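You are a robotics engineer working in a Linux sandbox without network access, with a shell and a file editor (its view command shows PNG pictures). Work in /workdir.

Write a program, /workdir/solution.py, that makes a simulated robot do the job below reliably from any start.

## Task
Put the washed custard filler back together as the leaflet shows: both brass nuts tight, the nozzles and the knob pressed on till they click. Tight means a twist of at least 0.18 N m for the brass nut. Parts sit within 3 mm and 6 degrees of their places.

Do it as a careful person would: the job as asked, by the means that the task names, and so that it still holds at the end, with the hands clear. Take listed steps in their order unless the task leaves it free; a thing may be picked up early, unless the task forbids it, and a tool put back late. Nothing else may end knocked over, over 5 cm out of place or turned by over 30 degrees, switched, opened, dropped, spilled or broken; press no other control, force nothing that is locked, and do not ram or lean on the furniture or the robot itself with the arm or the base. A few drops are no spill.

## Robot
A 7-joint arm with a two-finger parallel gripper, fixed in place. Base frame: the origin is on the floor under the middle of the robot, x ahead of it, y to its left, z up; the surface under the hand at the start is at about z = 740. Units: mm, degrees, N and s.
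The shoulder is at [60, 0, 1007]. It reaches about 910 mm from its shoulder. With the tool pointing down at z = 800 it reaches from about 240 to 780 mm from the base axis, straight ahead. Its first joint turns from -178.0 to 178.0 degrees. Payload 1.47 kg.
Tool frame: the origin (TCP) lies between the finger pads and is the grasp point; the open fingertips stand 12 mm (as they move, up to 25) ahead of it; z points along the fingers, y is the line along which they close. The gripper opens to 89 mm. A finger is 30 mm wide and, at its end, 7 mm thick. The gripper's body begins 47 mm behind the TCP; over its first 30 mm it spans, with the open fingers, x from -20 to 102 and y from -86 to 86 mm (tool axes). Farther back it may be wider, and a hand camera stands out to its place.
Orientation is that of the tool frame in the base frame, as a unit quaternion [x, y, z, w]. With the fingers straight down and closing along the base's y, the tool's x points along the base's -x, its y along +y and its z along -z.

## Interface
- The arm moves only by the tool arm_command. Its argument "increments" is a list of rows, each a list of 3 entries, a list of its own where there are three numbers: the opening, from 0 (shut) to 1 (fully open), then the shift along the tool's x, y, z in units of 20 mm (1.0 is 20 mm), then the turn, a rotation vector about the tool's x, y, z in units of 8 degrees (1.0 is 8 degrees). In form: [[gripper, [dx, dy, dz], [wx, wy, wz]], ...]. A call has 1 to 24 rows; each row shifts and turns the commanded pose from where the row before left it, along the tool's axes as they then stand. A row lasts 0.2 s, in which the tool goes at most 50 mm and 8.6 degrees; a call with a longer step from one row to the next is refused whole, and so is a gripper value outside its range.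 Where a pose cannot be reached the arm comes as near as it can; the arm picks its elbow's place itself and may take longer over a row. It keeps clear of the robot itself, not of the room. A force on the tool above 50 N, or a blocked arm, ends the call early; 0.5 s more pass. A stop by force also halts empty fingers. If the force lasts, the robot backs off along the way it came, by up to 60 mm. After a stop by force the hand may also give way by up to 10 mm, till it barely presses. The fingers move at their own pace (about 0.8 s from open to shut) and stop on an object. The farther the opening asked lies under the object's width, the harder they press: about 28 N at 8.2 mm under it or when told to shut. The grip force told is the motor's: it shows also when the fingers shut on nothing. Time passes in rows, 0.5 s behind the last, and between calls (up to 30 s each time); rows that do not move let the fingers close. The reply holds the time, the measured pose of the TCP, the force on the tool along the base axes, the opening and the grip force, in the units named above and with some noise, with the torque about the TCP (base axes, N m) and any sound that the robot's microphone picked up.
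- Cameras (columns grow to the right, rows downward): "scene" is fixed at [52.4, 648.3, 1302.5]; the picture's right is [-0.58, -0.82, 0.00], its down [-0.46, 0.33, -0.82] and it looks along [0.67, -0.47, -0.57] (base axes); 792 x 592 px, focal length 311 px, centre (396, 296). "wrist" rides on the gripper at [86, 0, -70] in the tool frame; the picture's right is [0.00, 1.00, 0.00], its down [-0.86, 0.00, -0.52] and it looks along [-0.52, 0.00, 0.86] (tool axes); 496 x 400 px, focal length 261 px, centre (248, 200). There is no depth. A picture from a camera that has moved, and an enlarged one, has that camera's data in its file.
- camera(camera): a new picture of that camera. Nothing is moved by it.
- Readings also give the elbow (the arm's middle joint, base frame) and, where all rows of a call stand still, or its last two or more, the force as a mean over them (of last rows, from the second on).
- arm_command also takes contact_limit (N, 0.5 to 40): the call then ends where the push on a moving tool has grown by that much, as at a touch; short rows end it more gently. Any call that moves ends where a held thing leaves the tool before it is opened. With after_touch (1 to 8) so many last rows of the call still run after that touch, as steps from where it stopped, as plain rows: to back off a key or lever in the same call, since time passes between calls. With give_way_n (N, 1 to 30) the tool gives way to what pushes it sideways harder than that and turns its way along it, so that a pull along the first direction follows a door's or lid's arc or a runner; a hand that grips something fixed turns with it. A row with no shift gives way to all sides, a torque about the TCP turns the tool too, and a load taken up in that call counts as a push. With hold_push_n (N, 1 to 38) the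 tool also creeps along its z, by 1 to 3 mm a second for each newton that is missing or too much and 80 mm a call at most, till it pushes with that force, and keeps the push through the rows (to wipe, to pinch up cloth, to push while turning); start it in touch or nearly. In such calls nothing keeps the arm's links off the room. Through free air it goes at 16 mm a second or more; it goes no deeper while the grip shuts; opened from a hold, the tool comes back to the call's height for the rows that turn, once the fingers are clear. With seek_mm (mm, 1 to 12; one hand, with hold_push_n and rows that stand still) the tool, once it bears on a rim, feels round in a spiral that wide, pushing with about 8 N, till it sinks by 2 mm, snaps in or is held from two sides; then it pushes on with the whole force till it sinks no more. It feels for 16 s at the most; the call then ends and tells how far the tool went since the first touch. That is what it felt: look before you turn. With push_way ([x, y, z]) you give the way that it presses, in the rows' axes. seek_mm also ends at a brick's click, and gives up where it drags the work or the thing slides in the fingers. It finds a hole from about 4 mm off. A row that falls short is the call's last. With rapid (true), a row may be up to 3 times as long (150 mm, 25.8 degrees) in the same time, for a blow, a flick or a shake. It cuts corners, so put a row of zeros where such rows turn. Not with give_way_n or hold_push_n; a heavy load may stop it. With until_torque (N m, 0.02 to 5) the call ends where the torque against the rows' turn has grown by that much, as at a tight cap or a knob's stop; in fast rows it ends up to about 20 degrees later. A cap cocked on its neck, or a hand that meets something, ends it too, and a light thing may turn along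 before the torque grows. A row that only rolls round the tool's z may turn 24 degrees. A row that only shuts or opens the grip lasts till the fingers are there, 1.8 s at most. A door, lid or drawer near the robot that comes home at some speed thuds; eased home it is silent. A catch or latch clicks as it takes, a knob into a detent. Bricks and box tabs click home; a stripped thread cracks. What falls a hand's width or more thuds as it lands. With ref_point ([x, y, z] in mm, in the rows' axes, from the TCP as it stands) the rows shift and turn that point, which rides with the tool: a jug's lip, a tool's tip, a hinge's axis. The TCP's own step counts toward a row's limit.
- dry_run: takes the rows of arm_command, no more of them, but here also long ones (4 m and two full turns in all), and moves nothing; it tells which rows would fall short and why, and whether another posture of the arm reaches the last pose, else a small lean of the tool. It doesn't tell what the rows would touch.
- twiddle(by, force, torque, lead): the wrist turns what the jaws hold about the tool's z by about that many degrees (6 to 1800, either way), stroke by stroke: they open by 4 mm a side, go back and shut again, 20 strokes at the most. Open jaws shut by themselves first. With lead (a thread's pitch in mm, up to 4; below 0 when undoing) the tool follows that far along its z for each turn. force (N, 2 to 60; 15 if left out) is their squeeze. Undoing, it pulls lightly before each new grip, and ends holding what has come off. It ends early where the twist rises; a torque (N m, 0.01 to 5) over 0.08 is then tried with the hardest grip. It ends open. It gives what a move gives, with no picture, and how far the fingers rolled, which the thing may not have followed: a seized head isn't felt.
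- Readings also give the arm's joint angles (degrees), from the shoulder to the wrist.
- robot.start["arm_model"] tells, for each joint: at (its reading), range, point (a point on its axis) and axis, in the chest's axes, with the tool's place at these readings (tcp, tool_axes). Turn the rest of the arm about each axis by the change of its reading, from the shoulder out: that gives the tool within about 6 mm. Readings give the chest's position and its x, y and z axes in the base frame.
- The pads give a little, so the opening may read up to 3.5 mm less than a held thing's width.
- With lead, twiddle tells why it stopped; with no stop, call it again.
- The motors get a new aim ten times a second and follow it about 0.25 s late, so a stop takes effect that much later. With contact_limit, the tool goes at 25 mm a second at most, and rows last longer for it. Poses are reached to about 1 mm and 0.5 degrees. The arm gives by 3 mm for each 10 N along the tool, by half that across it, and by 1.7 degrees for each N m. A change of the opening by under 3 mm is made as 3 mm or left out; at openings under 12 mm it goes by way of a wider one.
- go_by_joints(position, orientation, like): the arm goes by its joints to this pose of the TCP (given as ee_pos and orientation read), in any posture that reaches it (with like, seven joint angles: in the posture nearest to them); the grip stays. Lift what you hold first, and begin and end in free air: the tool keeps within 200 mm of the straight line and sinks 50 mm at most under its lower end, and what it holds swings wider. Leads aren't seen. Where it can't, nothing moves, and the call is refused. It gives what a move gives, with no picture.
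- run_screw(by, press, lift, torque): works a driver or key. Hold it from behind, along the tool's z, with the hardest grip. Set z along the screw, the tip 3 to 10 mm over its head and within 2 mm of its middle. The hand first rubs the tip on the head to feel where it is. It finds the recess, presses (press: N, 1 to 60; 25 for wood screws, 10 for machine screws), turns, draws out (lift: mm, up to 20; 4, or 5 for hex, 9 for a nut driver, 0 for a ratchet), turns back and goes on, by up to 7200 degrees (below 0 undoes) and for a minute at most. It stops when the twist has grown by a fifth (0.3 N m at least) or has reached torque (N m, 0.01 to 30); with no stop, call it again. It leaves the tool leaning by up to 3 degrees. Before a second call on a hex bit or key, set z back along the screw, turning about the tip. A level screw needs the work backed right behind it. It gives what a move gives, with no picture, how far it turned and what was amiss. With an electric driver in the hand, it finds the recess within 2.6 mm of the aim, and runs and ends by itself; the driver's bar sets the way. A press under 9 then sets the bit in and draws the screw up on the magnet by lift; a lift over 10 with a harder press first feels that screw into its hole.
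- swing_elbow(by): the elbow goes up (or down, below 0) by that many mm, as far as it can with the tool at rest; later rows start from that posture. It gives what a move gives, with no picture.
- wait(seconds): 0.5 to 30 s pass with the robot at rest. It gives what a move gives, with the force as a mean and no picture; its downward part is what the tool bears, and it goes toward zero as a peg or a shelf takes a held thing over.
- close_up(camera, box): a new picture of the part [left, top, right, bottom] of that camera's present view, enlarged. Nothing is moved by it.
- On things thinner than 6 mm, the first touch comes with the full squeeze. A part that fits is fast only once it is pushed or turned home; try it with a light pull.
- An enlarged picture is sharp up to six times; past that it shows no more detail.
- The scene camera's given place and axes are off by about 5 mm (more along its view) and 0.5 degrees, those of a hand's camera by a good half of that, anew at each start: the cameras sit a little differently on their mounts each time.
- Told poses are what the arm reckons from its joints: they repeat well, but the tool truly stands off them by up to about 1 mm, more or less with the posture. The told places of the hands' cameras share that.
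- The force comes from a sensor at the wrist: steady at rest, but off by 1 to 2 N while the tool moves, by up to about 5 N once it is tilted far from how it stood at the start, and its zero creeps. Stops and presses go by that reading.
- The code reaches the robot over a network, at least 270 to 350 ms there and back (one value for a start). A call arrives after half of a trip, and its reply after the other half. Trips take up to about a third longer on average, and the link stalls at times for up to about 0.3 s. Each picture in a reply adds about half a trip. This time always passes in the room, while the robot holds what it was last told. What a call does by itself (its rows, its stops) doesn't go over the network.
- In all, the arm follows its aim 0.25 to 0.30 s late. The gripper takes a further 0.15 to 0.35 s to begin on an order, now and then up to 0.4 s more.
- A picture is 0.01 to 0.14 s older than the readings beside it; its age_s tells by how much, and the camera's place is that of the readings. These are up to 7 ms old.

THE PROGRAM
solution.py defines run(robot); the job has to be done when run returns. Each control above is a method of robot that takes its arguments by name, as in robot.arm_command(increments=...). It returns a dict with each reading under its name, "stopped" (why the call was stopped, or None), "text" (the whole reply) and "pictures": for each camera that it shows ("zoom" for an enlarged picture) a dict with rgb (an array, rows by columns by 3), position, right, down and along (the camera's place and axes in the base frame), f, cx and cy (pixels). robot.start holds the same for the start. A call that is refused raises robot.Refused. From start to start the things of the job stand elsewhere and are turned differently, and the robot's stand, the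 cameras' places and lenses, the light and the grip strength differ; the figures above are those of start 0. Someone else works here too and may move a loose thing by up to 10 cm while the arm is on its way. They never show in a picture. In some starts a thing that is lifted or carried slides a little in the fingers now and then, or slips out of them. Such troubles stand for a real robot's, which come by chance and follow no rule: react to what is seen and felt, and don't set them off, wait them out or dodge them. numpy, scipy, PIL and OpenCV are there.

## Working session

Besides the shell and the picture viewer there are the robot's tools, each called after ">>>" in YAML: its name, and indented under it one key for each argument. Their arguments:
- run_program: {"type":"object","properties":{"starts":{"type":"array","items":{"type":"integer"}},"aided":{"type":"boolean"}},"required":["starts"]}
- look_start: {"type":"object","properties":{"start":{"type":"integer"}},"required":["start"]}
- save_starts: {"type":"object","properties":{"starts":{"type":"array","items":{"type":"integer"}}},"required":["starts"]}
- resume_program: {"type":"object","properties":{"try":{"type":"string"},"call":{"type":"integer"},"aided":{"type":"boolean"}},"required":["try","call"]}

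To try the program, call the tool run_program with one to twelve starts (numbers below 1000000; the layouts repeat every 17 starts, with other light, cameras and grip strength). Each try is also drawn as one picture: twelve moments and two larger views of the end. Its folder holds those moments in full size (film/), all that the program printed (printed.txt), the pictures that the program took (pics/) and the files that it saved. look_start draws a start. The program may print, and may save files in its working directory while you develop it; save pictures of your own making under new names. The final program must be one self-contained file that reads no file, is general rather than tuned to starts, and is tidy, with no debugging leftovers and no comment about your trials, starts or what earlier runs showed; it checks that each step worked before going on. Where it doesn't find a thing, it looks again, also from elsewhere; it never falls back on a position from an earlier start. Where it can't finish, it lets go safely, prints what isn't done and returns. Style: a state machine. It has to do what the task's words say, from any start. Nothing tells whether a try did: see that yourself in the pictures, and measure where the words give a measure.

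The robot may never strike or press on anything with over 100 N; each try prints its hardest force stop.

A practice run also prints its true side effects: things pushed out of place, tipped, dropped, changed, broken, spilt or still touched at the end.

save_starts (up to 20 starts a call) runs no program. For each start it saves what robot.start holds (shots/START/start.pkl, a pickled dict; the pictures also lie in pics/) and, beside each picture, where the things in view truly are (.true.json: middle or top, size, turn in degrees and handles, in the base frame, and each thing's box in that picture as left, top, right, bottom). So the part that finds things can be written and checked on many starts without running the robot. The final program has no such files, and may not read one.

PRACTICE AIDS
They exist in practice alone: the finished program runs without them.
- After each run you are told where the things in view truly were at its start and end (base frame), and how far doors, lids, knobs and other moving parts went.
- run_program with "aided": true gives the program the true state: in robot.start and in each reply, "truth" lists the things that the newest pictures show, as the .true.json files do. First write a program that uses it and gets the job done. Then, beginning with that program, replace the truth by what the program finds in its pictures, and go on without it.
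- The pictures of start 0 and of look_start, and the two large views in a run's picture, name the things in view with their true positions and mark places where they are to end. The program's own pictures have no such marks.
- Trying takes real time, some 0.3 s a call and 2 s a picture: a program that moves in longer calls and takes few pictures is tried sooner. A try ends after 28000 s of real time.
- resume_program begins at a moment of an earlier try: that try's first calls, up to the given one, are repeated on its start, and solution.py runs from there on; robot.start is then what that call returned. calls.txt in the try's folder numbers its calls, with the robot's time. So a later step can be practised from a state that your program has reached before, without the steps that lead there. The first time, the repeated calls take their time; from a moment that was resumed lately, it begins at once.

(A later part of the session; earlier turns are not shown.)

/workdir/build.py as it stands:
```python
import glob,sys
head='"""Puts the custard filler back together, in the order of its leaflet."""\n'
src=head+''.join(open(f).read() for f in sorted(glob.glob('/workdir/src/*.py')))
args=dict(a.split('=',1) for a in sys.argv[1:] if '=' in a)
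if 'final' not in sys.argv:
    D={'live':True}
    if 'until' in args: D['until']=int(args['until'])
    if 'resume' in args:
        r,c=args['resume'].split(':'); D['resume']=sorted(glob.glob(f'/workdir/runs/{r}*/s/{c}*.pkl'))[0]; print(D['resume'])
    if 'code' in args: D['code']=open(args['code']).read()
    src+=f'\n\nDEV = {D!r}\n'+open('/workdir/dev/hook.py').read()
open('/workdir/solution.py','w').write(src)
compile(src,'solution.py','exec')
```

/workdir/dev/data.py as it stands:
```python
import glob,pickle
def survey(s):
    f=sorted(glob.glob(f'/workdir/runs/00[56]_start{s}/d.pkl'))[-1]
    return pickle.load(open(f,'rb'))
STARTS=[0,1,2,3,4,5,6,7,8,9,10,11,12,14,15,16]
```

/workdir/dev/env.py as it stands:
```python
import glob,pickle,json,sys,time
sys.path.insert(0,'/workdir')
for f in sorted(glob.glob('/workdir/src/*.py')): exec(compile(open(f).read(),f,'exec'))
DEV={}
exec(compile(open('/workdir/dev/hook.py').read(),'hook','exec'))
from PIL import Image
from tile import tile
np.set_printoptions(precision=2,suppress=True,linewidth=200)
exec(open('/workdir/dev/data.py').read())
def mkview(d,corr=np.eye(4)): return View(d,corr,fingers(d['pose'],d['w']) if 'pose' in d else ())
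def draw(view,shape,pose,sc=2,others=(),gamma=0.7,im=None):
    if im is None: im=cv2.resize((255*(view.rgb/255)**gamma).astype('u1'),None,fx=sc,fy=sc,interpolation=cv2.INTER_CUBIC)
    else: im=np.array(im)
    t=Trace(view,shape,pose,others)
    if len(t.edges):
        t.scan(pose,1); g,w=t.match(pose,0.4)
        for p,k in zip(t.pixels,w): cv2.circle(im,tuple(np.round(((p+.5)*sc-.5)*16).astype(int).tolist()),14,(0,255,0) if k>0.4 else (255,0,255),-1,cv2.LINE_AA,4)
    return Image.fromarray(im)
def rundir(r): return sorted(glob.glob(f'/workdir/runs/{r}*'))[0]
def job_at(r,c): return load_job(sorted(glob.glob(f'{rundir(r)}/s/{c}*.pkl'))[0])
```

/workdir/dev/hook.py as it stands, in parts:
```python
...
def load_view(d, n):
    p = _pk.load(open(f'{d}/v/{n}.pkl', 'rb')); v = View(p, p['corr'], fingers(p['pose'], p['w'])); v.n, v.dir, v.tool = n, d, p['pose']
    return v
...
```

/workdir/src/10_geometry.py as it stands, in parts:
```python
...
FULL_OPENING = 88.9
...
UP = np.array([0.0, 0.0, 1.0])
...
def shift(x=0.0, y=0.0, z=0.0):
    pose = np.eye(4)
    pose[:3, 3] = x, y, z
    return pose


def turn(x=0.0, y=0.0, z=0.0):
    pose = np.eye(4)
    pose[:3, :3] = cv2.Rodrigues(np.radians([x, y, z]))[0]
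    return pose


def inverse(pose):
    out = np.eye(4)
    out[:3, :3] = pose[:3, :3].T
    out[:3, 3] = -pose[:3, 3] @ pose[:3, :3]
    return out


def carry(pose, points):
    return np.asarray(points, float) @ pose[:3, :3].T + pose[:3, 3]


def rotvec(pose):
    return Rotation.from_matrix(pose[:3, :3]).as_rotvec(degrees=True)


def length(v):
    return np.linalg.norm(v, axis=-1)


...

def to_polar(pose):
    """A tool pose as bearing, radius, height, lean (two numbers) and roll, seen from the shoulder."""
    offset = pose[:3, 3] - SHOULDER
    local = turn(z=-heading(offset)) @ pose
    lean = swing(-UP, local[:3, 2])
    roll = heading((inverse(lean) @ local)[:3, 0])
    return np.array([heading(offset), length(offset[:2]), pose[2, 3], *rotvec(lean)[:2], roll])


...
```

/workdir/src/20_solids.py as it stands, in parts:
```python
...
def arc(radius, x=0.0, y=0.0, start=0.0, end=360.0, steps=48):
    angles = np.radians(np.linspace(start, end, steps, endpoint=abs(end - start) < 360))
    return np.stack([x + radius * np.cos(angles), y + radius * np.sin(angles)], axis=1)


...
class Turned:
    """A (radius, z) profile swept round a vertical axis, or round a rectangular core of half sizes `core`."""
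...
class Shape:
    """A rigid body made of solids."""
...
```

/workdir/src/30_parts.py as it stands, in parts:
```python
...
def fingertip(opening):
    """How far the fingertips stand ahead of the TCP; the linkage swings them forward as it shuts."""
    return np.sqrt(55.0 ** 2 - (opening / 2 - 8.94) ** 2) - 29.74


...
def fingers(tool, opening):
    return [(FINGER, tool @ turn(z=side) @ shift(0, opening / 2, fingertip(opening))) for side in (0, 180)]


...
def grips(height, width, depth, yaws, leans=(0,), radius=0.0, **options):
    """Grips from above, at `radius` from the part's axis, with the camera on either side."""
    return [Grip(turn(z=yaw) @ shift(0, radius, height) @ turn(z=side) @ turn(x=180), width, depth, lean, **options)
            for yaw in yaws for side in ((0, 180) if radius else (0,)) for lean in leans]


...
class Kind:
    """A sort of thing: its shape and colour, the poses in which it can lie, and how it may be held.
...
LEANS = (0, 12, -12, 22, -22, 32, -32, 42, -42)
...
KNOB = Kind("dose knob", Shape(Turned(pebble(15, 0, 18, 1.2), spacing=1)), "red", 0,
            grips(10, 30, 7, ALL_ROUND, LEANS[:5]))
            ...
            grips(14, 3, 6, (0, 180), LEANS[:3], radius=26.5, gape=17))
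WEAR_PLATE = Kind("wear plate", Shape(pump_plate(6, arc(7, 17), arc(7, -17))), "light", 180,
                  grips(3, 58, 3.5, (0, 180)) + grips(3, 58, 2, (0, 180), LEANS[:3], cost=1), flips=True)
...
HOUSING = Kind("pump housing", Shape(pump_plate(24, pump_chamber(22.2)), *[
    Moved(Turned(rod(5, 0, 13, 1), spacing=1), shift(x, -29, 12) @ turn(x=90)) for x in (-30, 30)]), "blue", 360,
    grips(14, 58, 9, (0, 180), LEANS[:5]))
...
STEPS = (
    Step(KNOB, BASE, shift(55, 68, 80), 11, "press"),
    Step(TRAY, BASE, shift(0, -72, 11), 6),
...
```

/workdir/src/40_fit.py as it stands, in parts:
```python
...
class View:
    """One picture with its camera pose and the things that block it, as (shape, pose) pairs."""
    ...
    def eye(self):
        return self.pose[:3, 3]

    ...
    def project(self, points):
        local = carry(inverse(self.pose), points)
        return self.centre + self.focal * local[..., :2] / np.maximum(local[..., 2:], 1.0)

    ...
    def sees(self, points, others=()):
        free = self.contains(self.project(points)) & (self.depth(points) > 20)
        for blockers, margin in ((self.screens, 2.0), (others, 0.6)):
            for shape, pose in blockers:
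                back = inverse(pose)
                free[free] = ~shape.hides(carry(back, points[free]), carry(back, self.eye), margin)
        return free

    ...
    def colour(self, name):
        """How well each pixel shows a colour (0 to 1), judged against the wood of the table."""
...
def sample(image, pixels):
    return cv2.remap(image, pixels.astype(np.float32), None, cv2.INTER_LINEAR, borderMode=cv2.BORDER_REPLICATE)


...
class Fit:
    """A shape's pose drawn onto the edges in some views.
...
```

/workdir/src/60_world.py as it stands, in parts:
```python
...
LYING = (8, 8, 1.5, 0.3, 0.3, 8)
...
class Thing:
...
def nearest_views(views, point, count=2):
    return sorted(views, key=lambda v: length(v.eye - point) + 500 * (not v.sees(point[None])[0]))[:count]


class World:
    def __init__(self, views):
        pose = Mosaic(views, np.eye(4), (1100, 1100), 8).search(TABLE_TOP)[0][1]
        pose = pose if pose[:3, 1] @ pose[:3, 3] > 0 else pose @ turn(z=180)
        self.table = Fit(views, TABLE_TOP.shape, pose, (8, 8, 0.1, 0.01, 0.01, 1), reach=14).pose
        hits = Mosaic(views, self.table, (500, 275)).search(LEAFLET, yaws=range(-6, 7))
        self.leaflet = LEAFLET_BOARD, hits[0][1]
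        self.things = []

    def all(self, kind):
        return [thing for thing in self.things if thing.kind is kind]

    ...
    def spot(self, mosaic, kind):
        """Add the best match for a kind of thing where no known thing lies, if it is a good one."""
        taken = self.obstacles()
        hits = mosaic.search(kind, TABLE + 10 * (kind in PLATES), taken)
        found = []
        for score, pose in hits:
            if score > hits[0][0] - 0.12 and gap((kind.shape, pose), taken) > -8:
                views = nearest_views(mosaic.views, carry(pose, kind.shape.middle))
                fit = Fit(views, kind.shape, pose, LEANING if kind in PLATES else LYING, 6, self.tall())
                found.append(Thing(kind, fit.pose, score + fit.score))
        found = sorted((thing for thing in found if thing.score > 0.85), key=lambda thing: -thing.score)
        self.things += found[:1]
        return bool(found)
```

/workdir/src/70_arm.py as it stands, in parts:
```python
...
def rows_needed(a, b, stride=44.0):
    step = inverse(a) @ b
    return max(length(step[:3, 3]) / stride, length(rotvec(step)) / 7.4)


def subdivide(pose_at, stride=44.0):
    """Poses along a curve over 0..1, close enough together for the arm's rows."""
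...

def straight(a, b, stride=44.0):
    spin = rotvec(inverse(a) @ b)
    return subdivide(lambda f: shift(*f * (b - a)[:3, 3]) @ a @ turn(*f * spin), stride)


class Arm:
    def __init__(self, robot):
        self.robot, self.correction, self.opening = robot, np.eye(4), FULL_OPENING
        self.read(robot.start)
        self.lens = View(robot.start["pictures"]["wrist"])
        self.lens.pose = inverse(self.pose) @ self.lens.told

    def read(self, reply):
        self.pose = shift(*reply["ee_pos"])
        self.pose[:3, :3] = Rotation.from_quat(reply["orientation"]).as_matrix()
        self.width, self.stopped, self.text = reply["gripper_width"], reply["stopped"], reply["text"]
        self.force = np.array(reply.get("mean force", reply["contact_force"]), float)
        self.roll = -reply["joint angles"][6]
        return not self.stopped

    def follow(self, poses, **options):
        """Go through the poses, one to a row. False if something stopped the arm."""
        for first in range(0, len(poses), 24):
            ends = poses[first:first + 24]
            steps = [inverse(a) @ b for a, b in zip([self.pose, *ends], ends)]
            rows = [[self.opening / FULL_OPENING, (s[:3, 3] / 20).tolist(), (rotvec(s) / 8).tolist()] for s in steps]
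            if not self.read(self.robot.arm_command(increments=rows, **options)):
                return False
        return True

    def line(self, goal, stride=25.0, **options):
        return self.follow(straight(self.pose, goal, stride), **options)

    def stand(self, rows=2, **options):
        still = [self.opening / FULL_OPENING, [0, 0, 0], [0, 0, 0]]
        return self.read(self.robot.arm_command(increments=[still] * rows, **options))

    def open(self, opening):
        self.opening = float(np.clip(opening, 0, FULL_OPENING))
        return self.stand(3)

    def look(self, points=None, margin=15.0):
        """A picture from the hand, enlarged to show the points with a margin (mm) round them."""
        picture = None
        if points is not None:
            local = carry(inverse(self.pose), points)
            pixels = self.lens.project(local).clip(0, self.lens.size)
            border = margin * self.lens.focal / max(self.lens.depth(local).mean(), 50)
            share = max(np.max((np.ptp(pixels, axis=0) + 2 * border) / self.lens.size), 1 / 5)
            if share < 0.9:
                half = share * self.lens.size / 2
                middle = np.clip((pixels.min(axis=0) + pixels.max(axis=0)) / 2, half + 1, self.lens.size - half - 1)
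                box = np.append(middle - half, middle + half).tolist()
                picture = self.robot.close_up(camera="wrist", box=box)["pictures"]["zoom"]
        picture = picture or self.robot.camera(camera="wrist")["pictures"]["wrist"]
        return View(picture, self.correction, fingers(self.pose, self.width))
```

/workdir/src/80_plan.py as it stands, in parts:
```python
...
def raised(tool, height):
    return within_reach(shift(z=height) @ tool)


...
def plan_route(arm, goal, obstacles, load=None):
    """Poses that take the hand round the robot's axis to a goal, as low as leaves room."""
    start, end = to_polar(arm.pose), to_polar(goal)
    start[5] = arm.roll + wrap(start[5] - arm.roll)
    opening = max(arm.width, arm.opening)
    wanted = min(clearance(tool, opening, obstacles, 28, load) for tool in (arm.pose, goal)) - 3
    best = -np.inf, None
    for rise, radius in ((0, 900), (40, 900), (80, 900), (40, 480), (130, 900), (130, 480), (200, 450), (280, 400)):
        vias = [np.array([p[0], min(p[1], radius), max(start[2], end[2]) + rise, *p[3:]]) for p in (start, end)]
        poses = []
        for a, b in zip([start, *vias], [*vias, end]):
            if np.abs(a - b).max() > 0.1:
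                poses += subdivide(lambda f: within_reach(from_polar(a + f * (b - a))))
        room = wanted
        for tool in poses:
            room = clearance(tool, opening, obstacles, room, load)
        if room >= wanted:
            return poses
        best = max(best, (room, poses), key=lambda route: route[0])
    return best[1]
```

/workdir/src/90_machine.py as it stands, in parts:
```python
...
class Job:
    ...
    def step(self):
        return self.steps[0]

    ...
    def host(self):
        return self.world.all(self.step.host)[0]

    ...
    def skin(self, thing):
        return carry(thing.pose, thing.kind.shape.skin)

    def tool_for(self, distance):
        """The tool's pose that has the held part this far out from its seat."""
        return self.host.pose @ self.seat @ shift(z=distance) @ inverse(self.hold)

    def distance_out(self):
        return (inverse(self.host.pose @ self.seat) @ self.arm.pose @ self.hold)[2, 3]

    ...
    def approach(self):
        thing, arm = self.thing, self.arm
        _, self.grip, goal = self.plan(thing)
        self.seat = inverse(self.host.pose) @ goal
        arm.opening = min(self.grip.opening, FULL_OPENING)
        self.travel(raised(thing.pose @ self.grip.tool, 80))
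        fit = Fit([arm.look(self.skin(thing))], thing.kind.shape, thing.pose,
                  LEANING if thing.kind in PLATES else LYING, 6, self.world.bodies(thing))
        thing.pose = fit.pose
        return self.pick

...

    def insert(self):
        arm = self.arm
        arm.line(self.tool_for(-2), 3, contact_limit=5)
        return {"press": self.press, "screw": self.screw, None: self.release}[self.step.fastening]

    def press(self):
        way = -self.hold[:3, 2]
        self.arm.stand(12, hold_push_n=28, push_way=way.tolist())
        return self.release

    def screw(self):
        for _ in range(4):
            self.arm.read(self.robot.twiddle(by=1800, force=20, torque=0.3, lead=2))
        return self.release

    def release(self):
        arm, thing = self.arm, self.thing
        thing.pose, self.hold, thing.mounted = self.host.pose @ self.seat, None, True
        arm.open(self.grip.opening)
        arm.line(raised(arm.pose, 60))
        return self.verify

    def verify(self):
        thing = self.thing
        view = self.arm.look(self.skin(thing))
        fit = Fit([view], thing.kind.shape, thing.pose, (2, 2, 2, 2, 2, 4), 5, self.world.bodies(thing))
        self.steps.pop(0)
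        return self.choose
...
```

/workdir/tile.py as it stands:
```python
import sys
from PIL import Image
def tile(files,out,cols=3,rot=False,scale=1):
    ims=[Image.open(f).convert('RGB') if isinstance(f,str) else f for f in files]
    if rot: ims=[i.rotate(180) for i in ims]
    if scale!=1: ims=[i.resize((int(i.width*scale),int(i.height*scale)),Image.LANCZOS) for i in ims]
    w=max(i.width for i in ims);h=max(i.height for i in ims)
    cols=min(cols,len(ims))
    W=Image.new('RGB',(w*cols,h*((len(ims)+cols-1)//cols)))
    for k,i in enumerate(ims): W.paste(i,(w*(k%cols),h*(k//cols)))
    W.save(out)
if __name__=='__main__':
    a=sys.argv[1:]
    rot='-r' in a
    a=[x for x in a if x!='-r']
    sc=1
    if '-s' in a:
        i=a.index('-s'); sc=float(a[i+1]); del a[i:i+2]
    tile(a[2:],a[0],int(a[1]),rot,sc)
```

View /tmp/a.png

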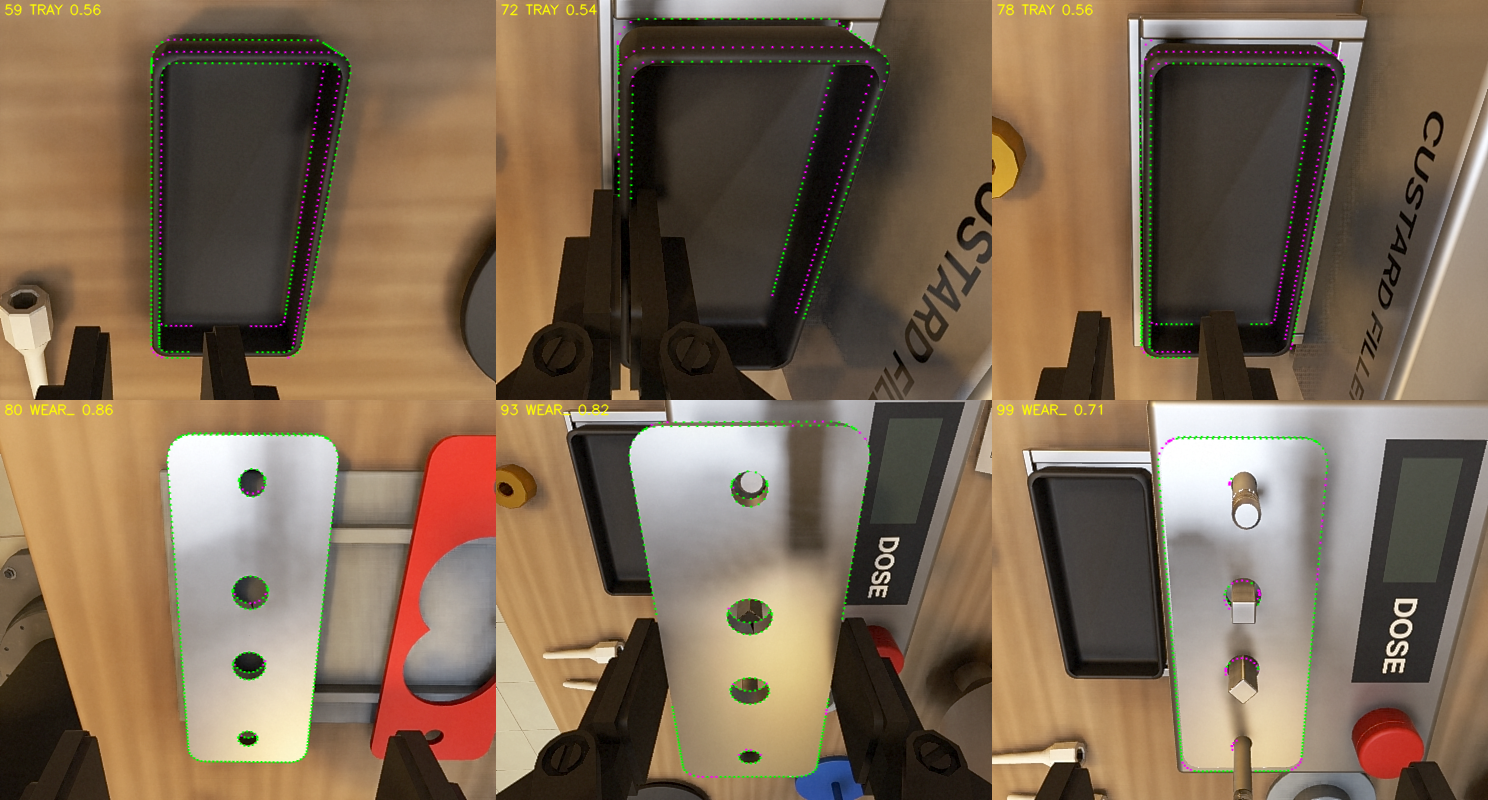

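```bash
cd /workdir; cat > /tmp/a.py <<'E'
exec(open('/workdir/dev/env.py').read())
d=rundir('007')
ims=[]
for n in (59,66,78):
    v=load_view(d,n); im=(255*np.clip(v.rgb/110,0,1)**0.7).astype('u1'); ims.append(Image.fromarray(im).crop((100,0,420,400)).resize((512,640),Image.LANCZOS))
tile(ims,'/tmp/a.png',3)
V=[load_view(d,n) for n in (59,)]
F=[f for f in pickle.load(open(d+'/fits.pkl','rb')) if f['name']=='TRAY']
for name,prof,core in [('old',[(0, 0), (6, 0), (6, 20), (3, 20), (3, 4), (0, 4)],(49,22))]+[(f'r{r} w{w} f{fl}',np.vstack([[(0,0)],arc(r,6-r,r,-90,0,5),arc(w/2,6-w/2,20-w/2,0,180,9),[(6-w,fl),(0,fl)]]),(49,22)) for r in (1,2,3) for w in (2,2.5,3) for fl in (2,3)]:
    S=Shape(Turned(prof,core=core)); out=[]
    for f in F:
        g=Fit([load_view(d,f['n'])],S,f['pose'],(3,3,3,1,1,1),4); out.append(f"{g.score:.2f} {(g.pose-f['pose'])[2,3]:5.1f}")
    print(name,*out,sep=' | ')
E
python3 /tmp/a.py
```

```text
old | 0.56   0.3 | 0.51  -0.2 | 0.59   2.3 | 0.58   2.3 | 0.63   0.8
r1 w2 f2 | 0.74   0.2 | 0.74  -1.3 | 0.76  -0.9 | 0.74   1.4 | 0.67  -0.8
r1 w2 f3 | 0.70   0.3 | 0.70  -1.3 | 0.73   1.7 | 0.75   1.9 | 0.64  -0.7
r1 w2.5 f2 | 0.74   0.8 | 0.71  -1.1 | 0.71  -0.6 | 0.73   1.1 | 0.61  -0.3
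r1 w2.5 f3 | 0.69   1.0 | 0.72  -0.5 | 0.71  -0.2 | 0.75   1.4 | 0.65   1.5
r1 w3 f2 | 0.73   1.0 | 0.63  -0.7 | 0.67  -1.2 | 0.69  -0.1 | 0.78  -0.7
r1 w3 f3 | 0.66   1.4 | 0.69  -1.2 | 0.70  -0.7 | 0.70   0.0 | 0.70   1.6
r2 w2 f2 | 0.75   0.3 | 0.75  -1.4 | 0.76  -1.0 | 0.72   1.0 | 0.67  -0.6
r2 w2 f3 | 0.71   0.3 | 0.69  -1.5 | 0.71   2.0 | 0.73   1.7 | 0.64  -0.5
r2 w2.5 f2 | 0.76   0.8 | 0.72  -1.3 | 0.72  -0.8 | 0.73   1.0 | 0.64  -0.5
r2 w2.5 f3 | 0.70   0.9 | 0.72  -0.7 | 0.72  -0.4 | 0.72   2.9 | 0.63  -0.4
r2 w3 f2 | 0.74   1.1 | 0.66  -0.3 | 0.69  -1.0 | 0.66  -0.2 | 0.69   1.6
r2 w3 f3 | 0.71   1.0 | 0.70  -1.2 | 0.70   0.6 | 0.67  -0.0 | 0.70   1.7
r3 w2 f2 | 0.74   0.3 | 0.74  -1.6 | 0.75  -1.1 | 0.69   0.6 | 0.66  -0.6
r3 w2 f3 | 0.71   0.3 | 0.69  -1.2 | 0.70   1.8 | 0.69   1.6 | 0.64  -0.4
r3 w2.5 f2 | 0.77   0.9 | 0.74  -1.5 | 0.73  -0.9 | 0.70   0.9 | 0.65  -0.4
r3 w2.5 f3 | 0.72   1.0 | 0.72  -0.9 | 0.72  -0.6 | 0.72   1.2 | 0.65  -0.4
r3 w3 f2 | 0.74   1.2 | 0.69  -1.6 | 0.71  -1.1 | 0.66   0.1 | 0.74  -0.2
r3 w3 f3 | 0.71   1.1 | 0.72  -1.1 | 0.70   0.9 | 0.72   0.4 | 0.74  -0.9
```

View /tmp/a.png

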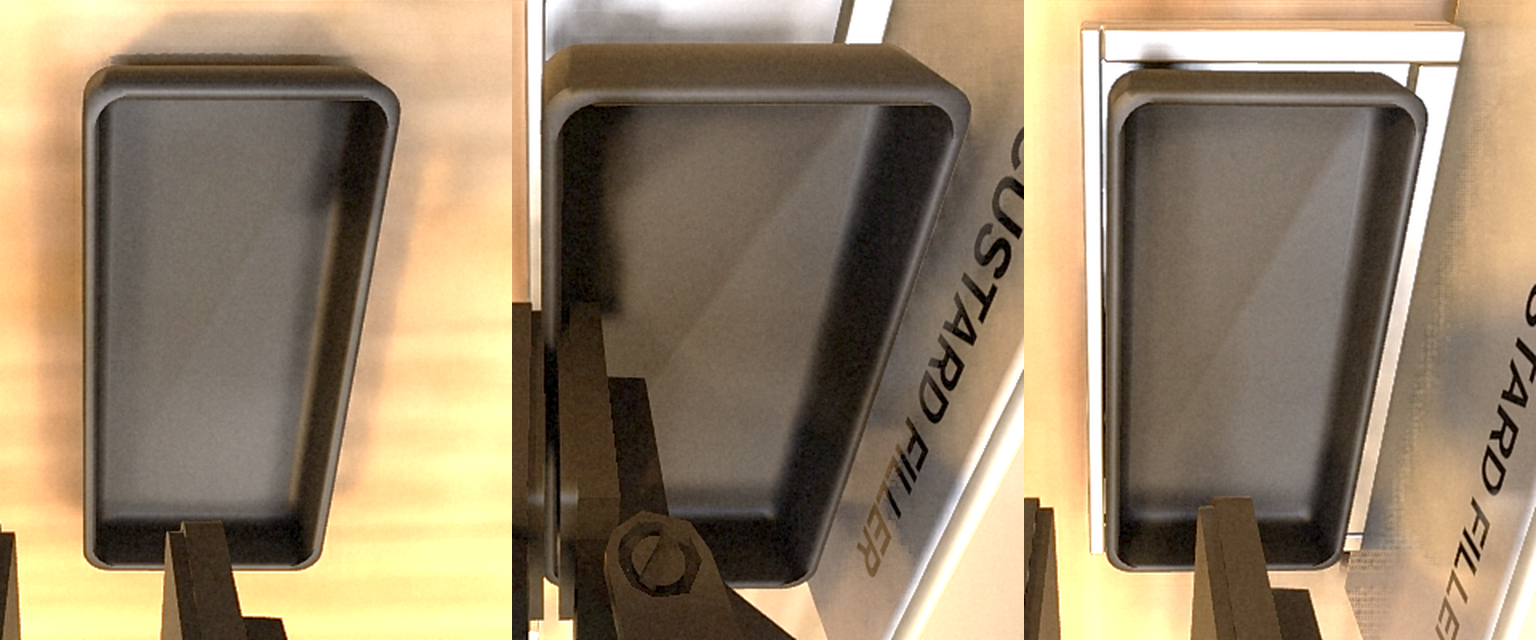

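```bash
cd /workdir; cat > /tmp/a.py <<'E'
exec(open('/workdir/dev/env.py').read())
d=rundir('007')
F=[f for f in pickle.load(open(d+'/fits.pkl','rb')) if f['name']=='TRAY']
for c in (6,7,8):
  for r in (1,2.5):
    for w in (2,2.4,2.8):
      prof=np.vstack([[(0,0)],arc(r,c-r,r,-90,0,5),arc(w/2,c-w/2,20-w/2,0,180,9),arc(2,c-w-2,4.4,0,-90,5),[(0,2.4)]])
      S=Shape(Turned(prof,core=(55-c,28-c))); out=[]
      for f in F:
        g=Fit([load_view(d,f['n'])],S,f['guess'],(3,3,3,1,1,1),6); out.append(f"{g.score:.2f} {(g.pose-f['guess'])[2,3]:5.1f}")
      print(c,r,w,*out,sep=' | ')
E
python3 /tmp/a.py
```

```text
6 | 1 | 2 | 0.85   2.0 | 0.77  -1.0 | 0.74   0.8 | 0.80   1.3 | 0.82   3.2
6 | 1 | 2.4 | 0.81   3.5 | 0.75  -2.6 | 0.71   0.9 | 0.75   2.3 | 0.78   4.2
6 | 1 | 2.8 | 0.83   3.6 | 0.71  -2.9 | 0.72   0.8 | 0.70   1.0 | 0.82   4.3
6 | 2.5 | 2 | 0.85   2.0 | 0.79  -0.4 | 0.74   1.0 | 0.74   1.1 | 0.86   3.3
6 | 2.5 | 2.4 | 0.82   3.0 | 0.77  -2.9 | 0.73   0.5 | 0.73   2.1 | 0.77   3.7
6 | 2.5 | 2.8 | 0.84   3.5 | 0.75  -2.6 | 0.74   1.1 | 0.75   1.4 | 0.83   4.3
7 | 1 | 2 | 0.80   2.1 | 0.79  -3.0 | 0.75   1.0 | 0.79   1.4 | 0.83   3.1
7 | 1 | 2.4 | 0.81   3.4 | 0.76  -2.5 | 0.73   0.7 | 0.81   1.1 | 0.80   4.3
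7 | 1 | 2.8 | 0.82   3.6 | 0.73  -2.8 | 0.74   0.8 | 0.67   1.4 | 0.83   3.7
7 | 2.5 | 2 | 0.80   2.1 | 0.78  -3.3 | 0.76   0.7 | 0.76   1.1 | 0.87   3.3
7 | 2.5 | 2.4 | 0.82   3.1 | 0.77  -2.8 | 0.75   0.3 | 0.74   2.2 | 0.77   3.8
7 | 2.5 | 2.8 | 0.79   4.1 | 0.75  -2.4 | 0.75   0.9 | 0.76   1.4 | 0.78   3.8
8 | 1 | 2 | 0.80   1.8 | 0.79  -3.5 | 0.76   0.9 | 0.76   1.3 | 0.81   3.3
8 | 1 | 2.4 | 0.86   2.7 | 0.77  -2.4 | 0.73   0.9 | 0.77   1.1 | 0.79   4.4
8 | 1 | 2.8 | 0.80   4.0 | 0.71  -2.8 | 0.74   0.8 | 0.74   1.8 | 0.86   3.7
8 | 2.5 | 2 | 0.81   1.6 | 0.79  -3.4 | 0.77   0.9 | 0.74   1.1 | 0.85   3.4
8 | 2.5 | 2.4 | 0.84   3.1 | 0.78  -2.9 | 0.76   0.5 | 0.79   0.8 | 0.76   3.9
8 | 2.5 | 2.8 | 0.80   3.8 | 0.75  -2.5 | 0.76   1.0 | 0.76   1.5 | 0.87   4.2
```

```bash
cd /workdir; cat > ed.py <<'E'
def sub(f,a,b,n=1):
    import glob
    p=glob.glob(f'/workdir/src/{f}*')[0] if f[0].isdigit() else '/workdir/'+f
    s=open(p).read()
    assert s.count(a)>=1, ('missing',f,a[:80])
    assert n==0 or s.count(a)==n, ('count',s.count(a),f,a[:80])
    open(p,'w').write(s.replace(a,b))
def between(f,a,b,new):
    import glob
    p=glob.glob(f'/workdir/src/{f}*')[0] if f[0].isdigit() else '/workdir/'+f
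    s=open(p).read(); i=s.index(a); j=s.index(b,i+1) if b else len(s)
    open(p,'w').write(s[:i]+new+s[j:])
E
python3 - <<'E'
from ed import *
between('30','TRAY = ','WEAR_PLATE = ','''TRAY = Kind("drip tray", Shape(Turned(np.vstack([[(0, 0)], arc(2.5, 4.5, 2.5, -90, 0, 5), arc(1, 6, 19, 0, 180, 9),
                                                 arc(2, 3, 4.4, 0, -90, 5), [(0, 2.4)]]), core=(48, 21))), "dark", 180,
            grips(14, 3, 6, (0, 180), LEANS[:3], radius=26.5, gape=17))
''')
between('70','class Arm:','    def look(','''class Arm:
    """The robot. `pose` is the tool's measured pose and `aim` the commanded one, from which the rows count."""

    def __init__(self, robot):
        self.robot, self.correction, self.opening = robot, np.eye(4), FULL_OPENING
        self.read(robot.start)
        self.lens = View(robot.start["pictures"]["wrist"])
        self.mounts = [inverse(self.pose) @ self.lens.told]
        self.lens.pose = self.mounts[0]

    def read(self, reply):
        self.pose = self.aim = shift(*reply["ee_pos"])
        self.pose[:3, :3] = Rotation.from_quat(reply["orientation"]).as_matrix()
        self.width, self.stopped, self.text = reply["gripper_width"], reply["stopped"], reply["text"]
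        self.force = np.array(reply.get("mean force", reply["contact_force"]), float)
        self.roll = -reply["joint angles"][6]
        return not self.stopped

    def follow(self, poses, **options):
        """Go through the poses, one to a row. False if something stopped the arm."""
        for first in range(0, len(poses), 24):
            ends = poses[first:first + 24]
            steps = [inverse(a) @ b for a, b in zip([self.aim, *ends], ends)]
            rows = [[self.opening / FULL_OPENING, np.round(s[:3, 3] / 20, 5).tolist(), np.round(rotvec(s) / 8, 5).tolist()]
                    for s in steps]
            if not self.read(self.robot.arm_command(increments=rows, **options)):
                return False
            if "hold_push_n" not in options and rows_needed(ends[-1], self.pose, 10) < 0.3:
                self.aim = blend(ends[-1], self.pose, 0.2)
        return True

    def line(self, goal, stride=25.0, **options):
        return self.follow(straight(self.aim, goal, stride), **options)

    def stand(self, rows=2, **options):
        return self.follow([self.aim] * rows, **options)

    def open(self, opening):
        self.opening = float(np.clip(opening, 0, FULL_OPENING))
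        return self.stand(3)

''')
between('70','        return View(picture, self.correction',None,'''        view = View(picture, self.correction)
        self.mounts.append(inverse(self.pose) @ view.told)
        self.lens.pose = blend(self.lens.pose, self.mounts[-1], 1 / (len(self.mounts) - 1))
        self.pose = view.told @ inverse(self.lens.pose)
        view.screens = fingers(self.pose, self.width)
        return view


''')
between('70','def straight(','class Arm','''def straight(a, b, stride=44.0):
    return subdivide(lambda share: blend(a, b, share), stride)


''')
sub('10','def to_polar','''def blend(a, b, share):
    return shift(*share * (b - a)[:3, 3]) @ a @ turn(*share * rotvec(inverse(a) @ b))


def to_polar''')
sub('80','to_polar(arm.pose)','to_polar(arm.aim)')
sub('30','shift(55, 68, 80), 11, "press"','shift(55, 68, 81), 10, "press"')
between('90','    def insert(','    def screw','''    def insert(self):
        arm = self.arm
        for _ in range(8):
            before = self.distance_out()
            free = arm.line(self.tool_for(-1.5), 2.5, contact_limit=6)
            if free or self.distance_out() < 1.8 or self.distance_out() > before - 0.7:
                break
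        return {"press": self.press, "screw": self.screw, None: self.release}[self.step.fastening]

    def press(self):
        arm = self.arm
        if self.thing.kind is KNOB:
            arm.open(self.grip.opening)
            top = self.host.pose @ self.seat @ shift(z=18)
            tool = arm.aim.copy()
            tool[:3, 3] = top[:3, 3] + fingertip(0) * UP
            arm.line(raised(tool, 10))
            arm.open(0)
            arm.line(raised(tool, -3), 2.5, contact_limit=4)
            arm.stand(10, hold_push_n=30)
            arm.line(raised(tool, 10))
        else:
            way = -self.hold[:3, 2]
            arm.stand(12, hold_push_n=20, push_way=way.tolist())
        return self.release

''')
between('90','    def screw(','    def release','''    def screw(self):
        for _ in range(3):
            self.arm.read(self.robot.twiddle(by=1800, force=20, torque=0.3, lead=2))
            self.arm.look(self.skin(self.thing), 20)
        return self.release

''')
# housing: which way do the spigots point
sub('90','''        thing.pose = fit.pose
        return self.pick''','''        thing.pose = fit.pose
        return self.pick''')
E
cat > /tmp/a.py <<'E'
exec(open('/workdir/dev/env.py').read())
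j=job_at('007','35_choose'); h=j.world.all(HOUSING)[0]
vs=nearest_views(j.views,h.middle); ims=[]
for P in (h.pose,h.pose@turn(z=180)):
    f=Fit(vs,HOUSING.shape,P,LYING,6); print(f.score)
    pts=carry(f.pose,[(x,y,16) for x in (-30,30) for y in (-33,-36,-39)])
    print([sample(v.colour(c),v.project(pts)[None]).mean() for v in vs for c in ('light','other')])
    im=draw(vs[0],HOUSING.shape,f.pose,4); p=vs[0].project(h.middle)*4; ims.append(im.crop((int(p[0])-248,int(p[1])-200,int(p[0])+248,int(p[1])+200)))
tile(ims,'/tmp/a.png',3)
E
python3 /tmp/a.py
```

```text
0.6730683606540305
[np.float32(0.0), np.float32(0.47489354), np.float32(0.0008706115), np.float32(0.38574266)]
0.6606113299779244
[np.float32(0.96728915), np.float32(1.0), np.float32(0.99982136), np.float32(1.0)]
```

View /tmp/a.png

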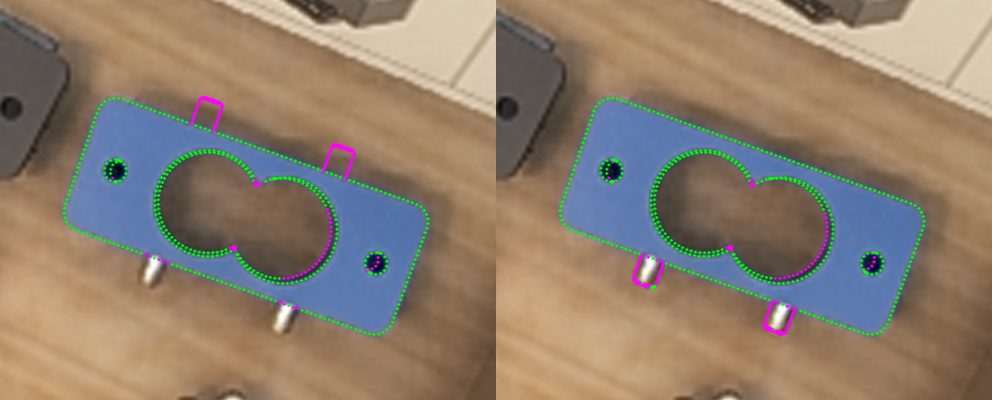

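```bash
cd /workdir; python3 - <<'E'
from ed import *
sub('60','class World:','''def face_spigots(views, pose):
    """The housing's pose or its half turn: whichever has the spigots where something stands out."""
    def contrast(pose):
        points = carry(pose, [[(x + dx, y, 14) for x in (-30, 30) for y in (-34, -37, -40)] for dx in (-12, 0, 12)])
        tones = [sample(view.tone, view.project(points))[:, view.sees(points[1])] for view in views]
        return sum(np.minimum(length(t[1] - t[0]), length(t[1] - t[2])).sum() for t in tones)
    return max(pose, pose @ turn(z=180), key=contrast)


class World:''')
sub('60','''                found.append(Thing(kind, fit.pose, score + fit.score))''','''                pose = face_spigots(views, fit.pose) if kind is HOUSING else fit.pose
                found.append(Thing(kind, pose, score + fit.score))''')
E
python3 build.py
```

```text
(no output)
```

>>> run_program:
  starts: [0]

```text
start 0: the program ran to its end; ended at 904 s after 377 calls; force stops 0; side effects: none; picture: runs/010_start0/film.png
truly, at the start (base frame, mm): custard filler base middle [501.0, 19.0, 809.0], turned -92.0 degrees; wear plate middle [388.0, 401.0, 756.0], turned -93.0 degrees; pump gasket middle [478.0, 396.0, 755.0], turned -93.0 degrees; pump cover middle [568.0, 391.0, 765.0], turned -93.0 degrees; pump housing middle [558.0, 224.0, 752.0], turned -85.0 degrees; lobe rotor middle [361.0, 251.0, 751.0], turned 105.0 degrees; lobe rotor middle [473.0, 197.0, 751.0], turned 168.0 degrees; hopper middle [712.0, -157.0, 800.0], turned 28.0 degrees; follower plate middle [598.0, -330.0, 769.0], turned -77.0 degrees; hopper lid middle [389.0, -374.0, 757.0], turned -37.0 degrees; drip tray middle [428.0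, -232.0, 750.0], turned -3.0 degrees; brass nut middle [348.0, 184.0, 747.0], turned 75.0 degrees; filling nozzle middle [356.0, -109.0, 747.0], turned -83.0 degrees; brass nut middle [352.0, 40.0, 747.0], turned 51.0 degrees; filling nozzle middle [363.0, -152.0, 747.0], turned -94.0 degrees; dose knob middle [478.0, -109.0, 749.0], turned 13.0 degrees
truly, at the end (base frame, mm): custard filler base middle [501.0, 19.0, 809.0], turned -92.0 degrees; wear plate middle [504.0, 19.0, 823.0], turned -92.0 degrees; pump gasket middle [505.0, 19.0, 852.0], turned -92.0 degrees; pump cover middle [505.0, 19.0, 866.0], turned -91.0 degrees; pump housing middle [499.0, 20.0, 838.0], turned -92.0 degrees; hopper middle [505.0, 19.0, 922.0], turned 41.0 degrees; hopper lid middle [505.0, 19.0, 992.0], turned 6.0 degrees; drip tray middle [434.0, 21.0, 761.0], turned 88.0 degrees; brass nut middle [507.0, 77.0, 869.0], turned 43.0 degrees; filling nozzle middle [433.0, 52.0, 834.0], turned -92.0 degrees; brass nut middle [503.0, -39.0, 869.0], turned -50.0 degrees; filling nozzle middle [413.0, -22.0, 773.0], turned 108.0 degrees; dose knob middle [571.0, -38.0, 830.0], turned 87.0 degrees; hopper stand middle [561.0, -165.0, 749.0], turned 90.0 degrees; leaflet middle [741.0, 253.0, 873.0], turned -88.0 degrees
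left 0 t 903.7 real 2701 cpu 42
```

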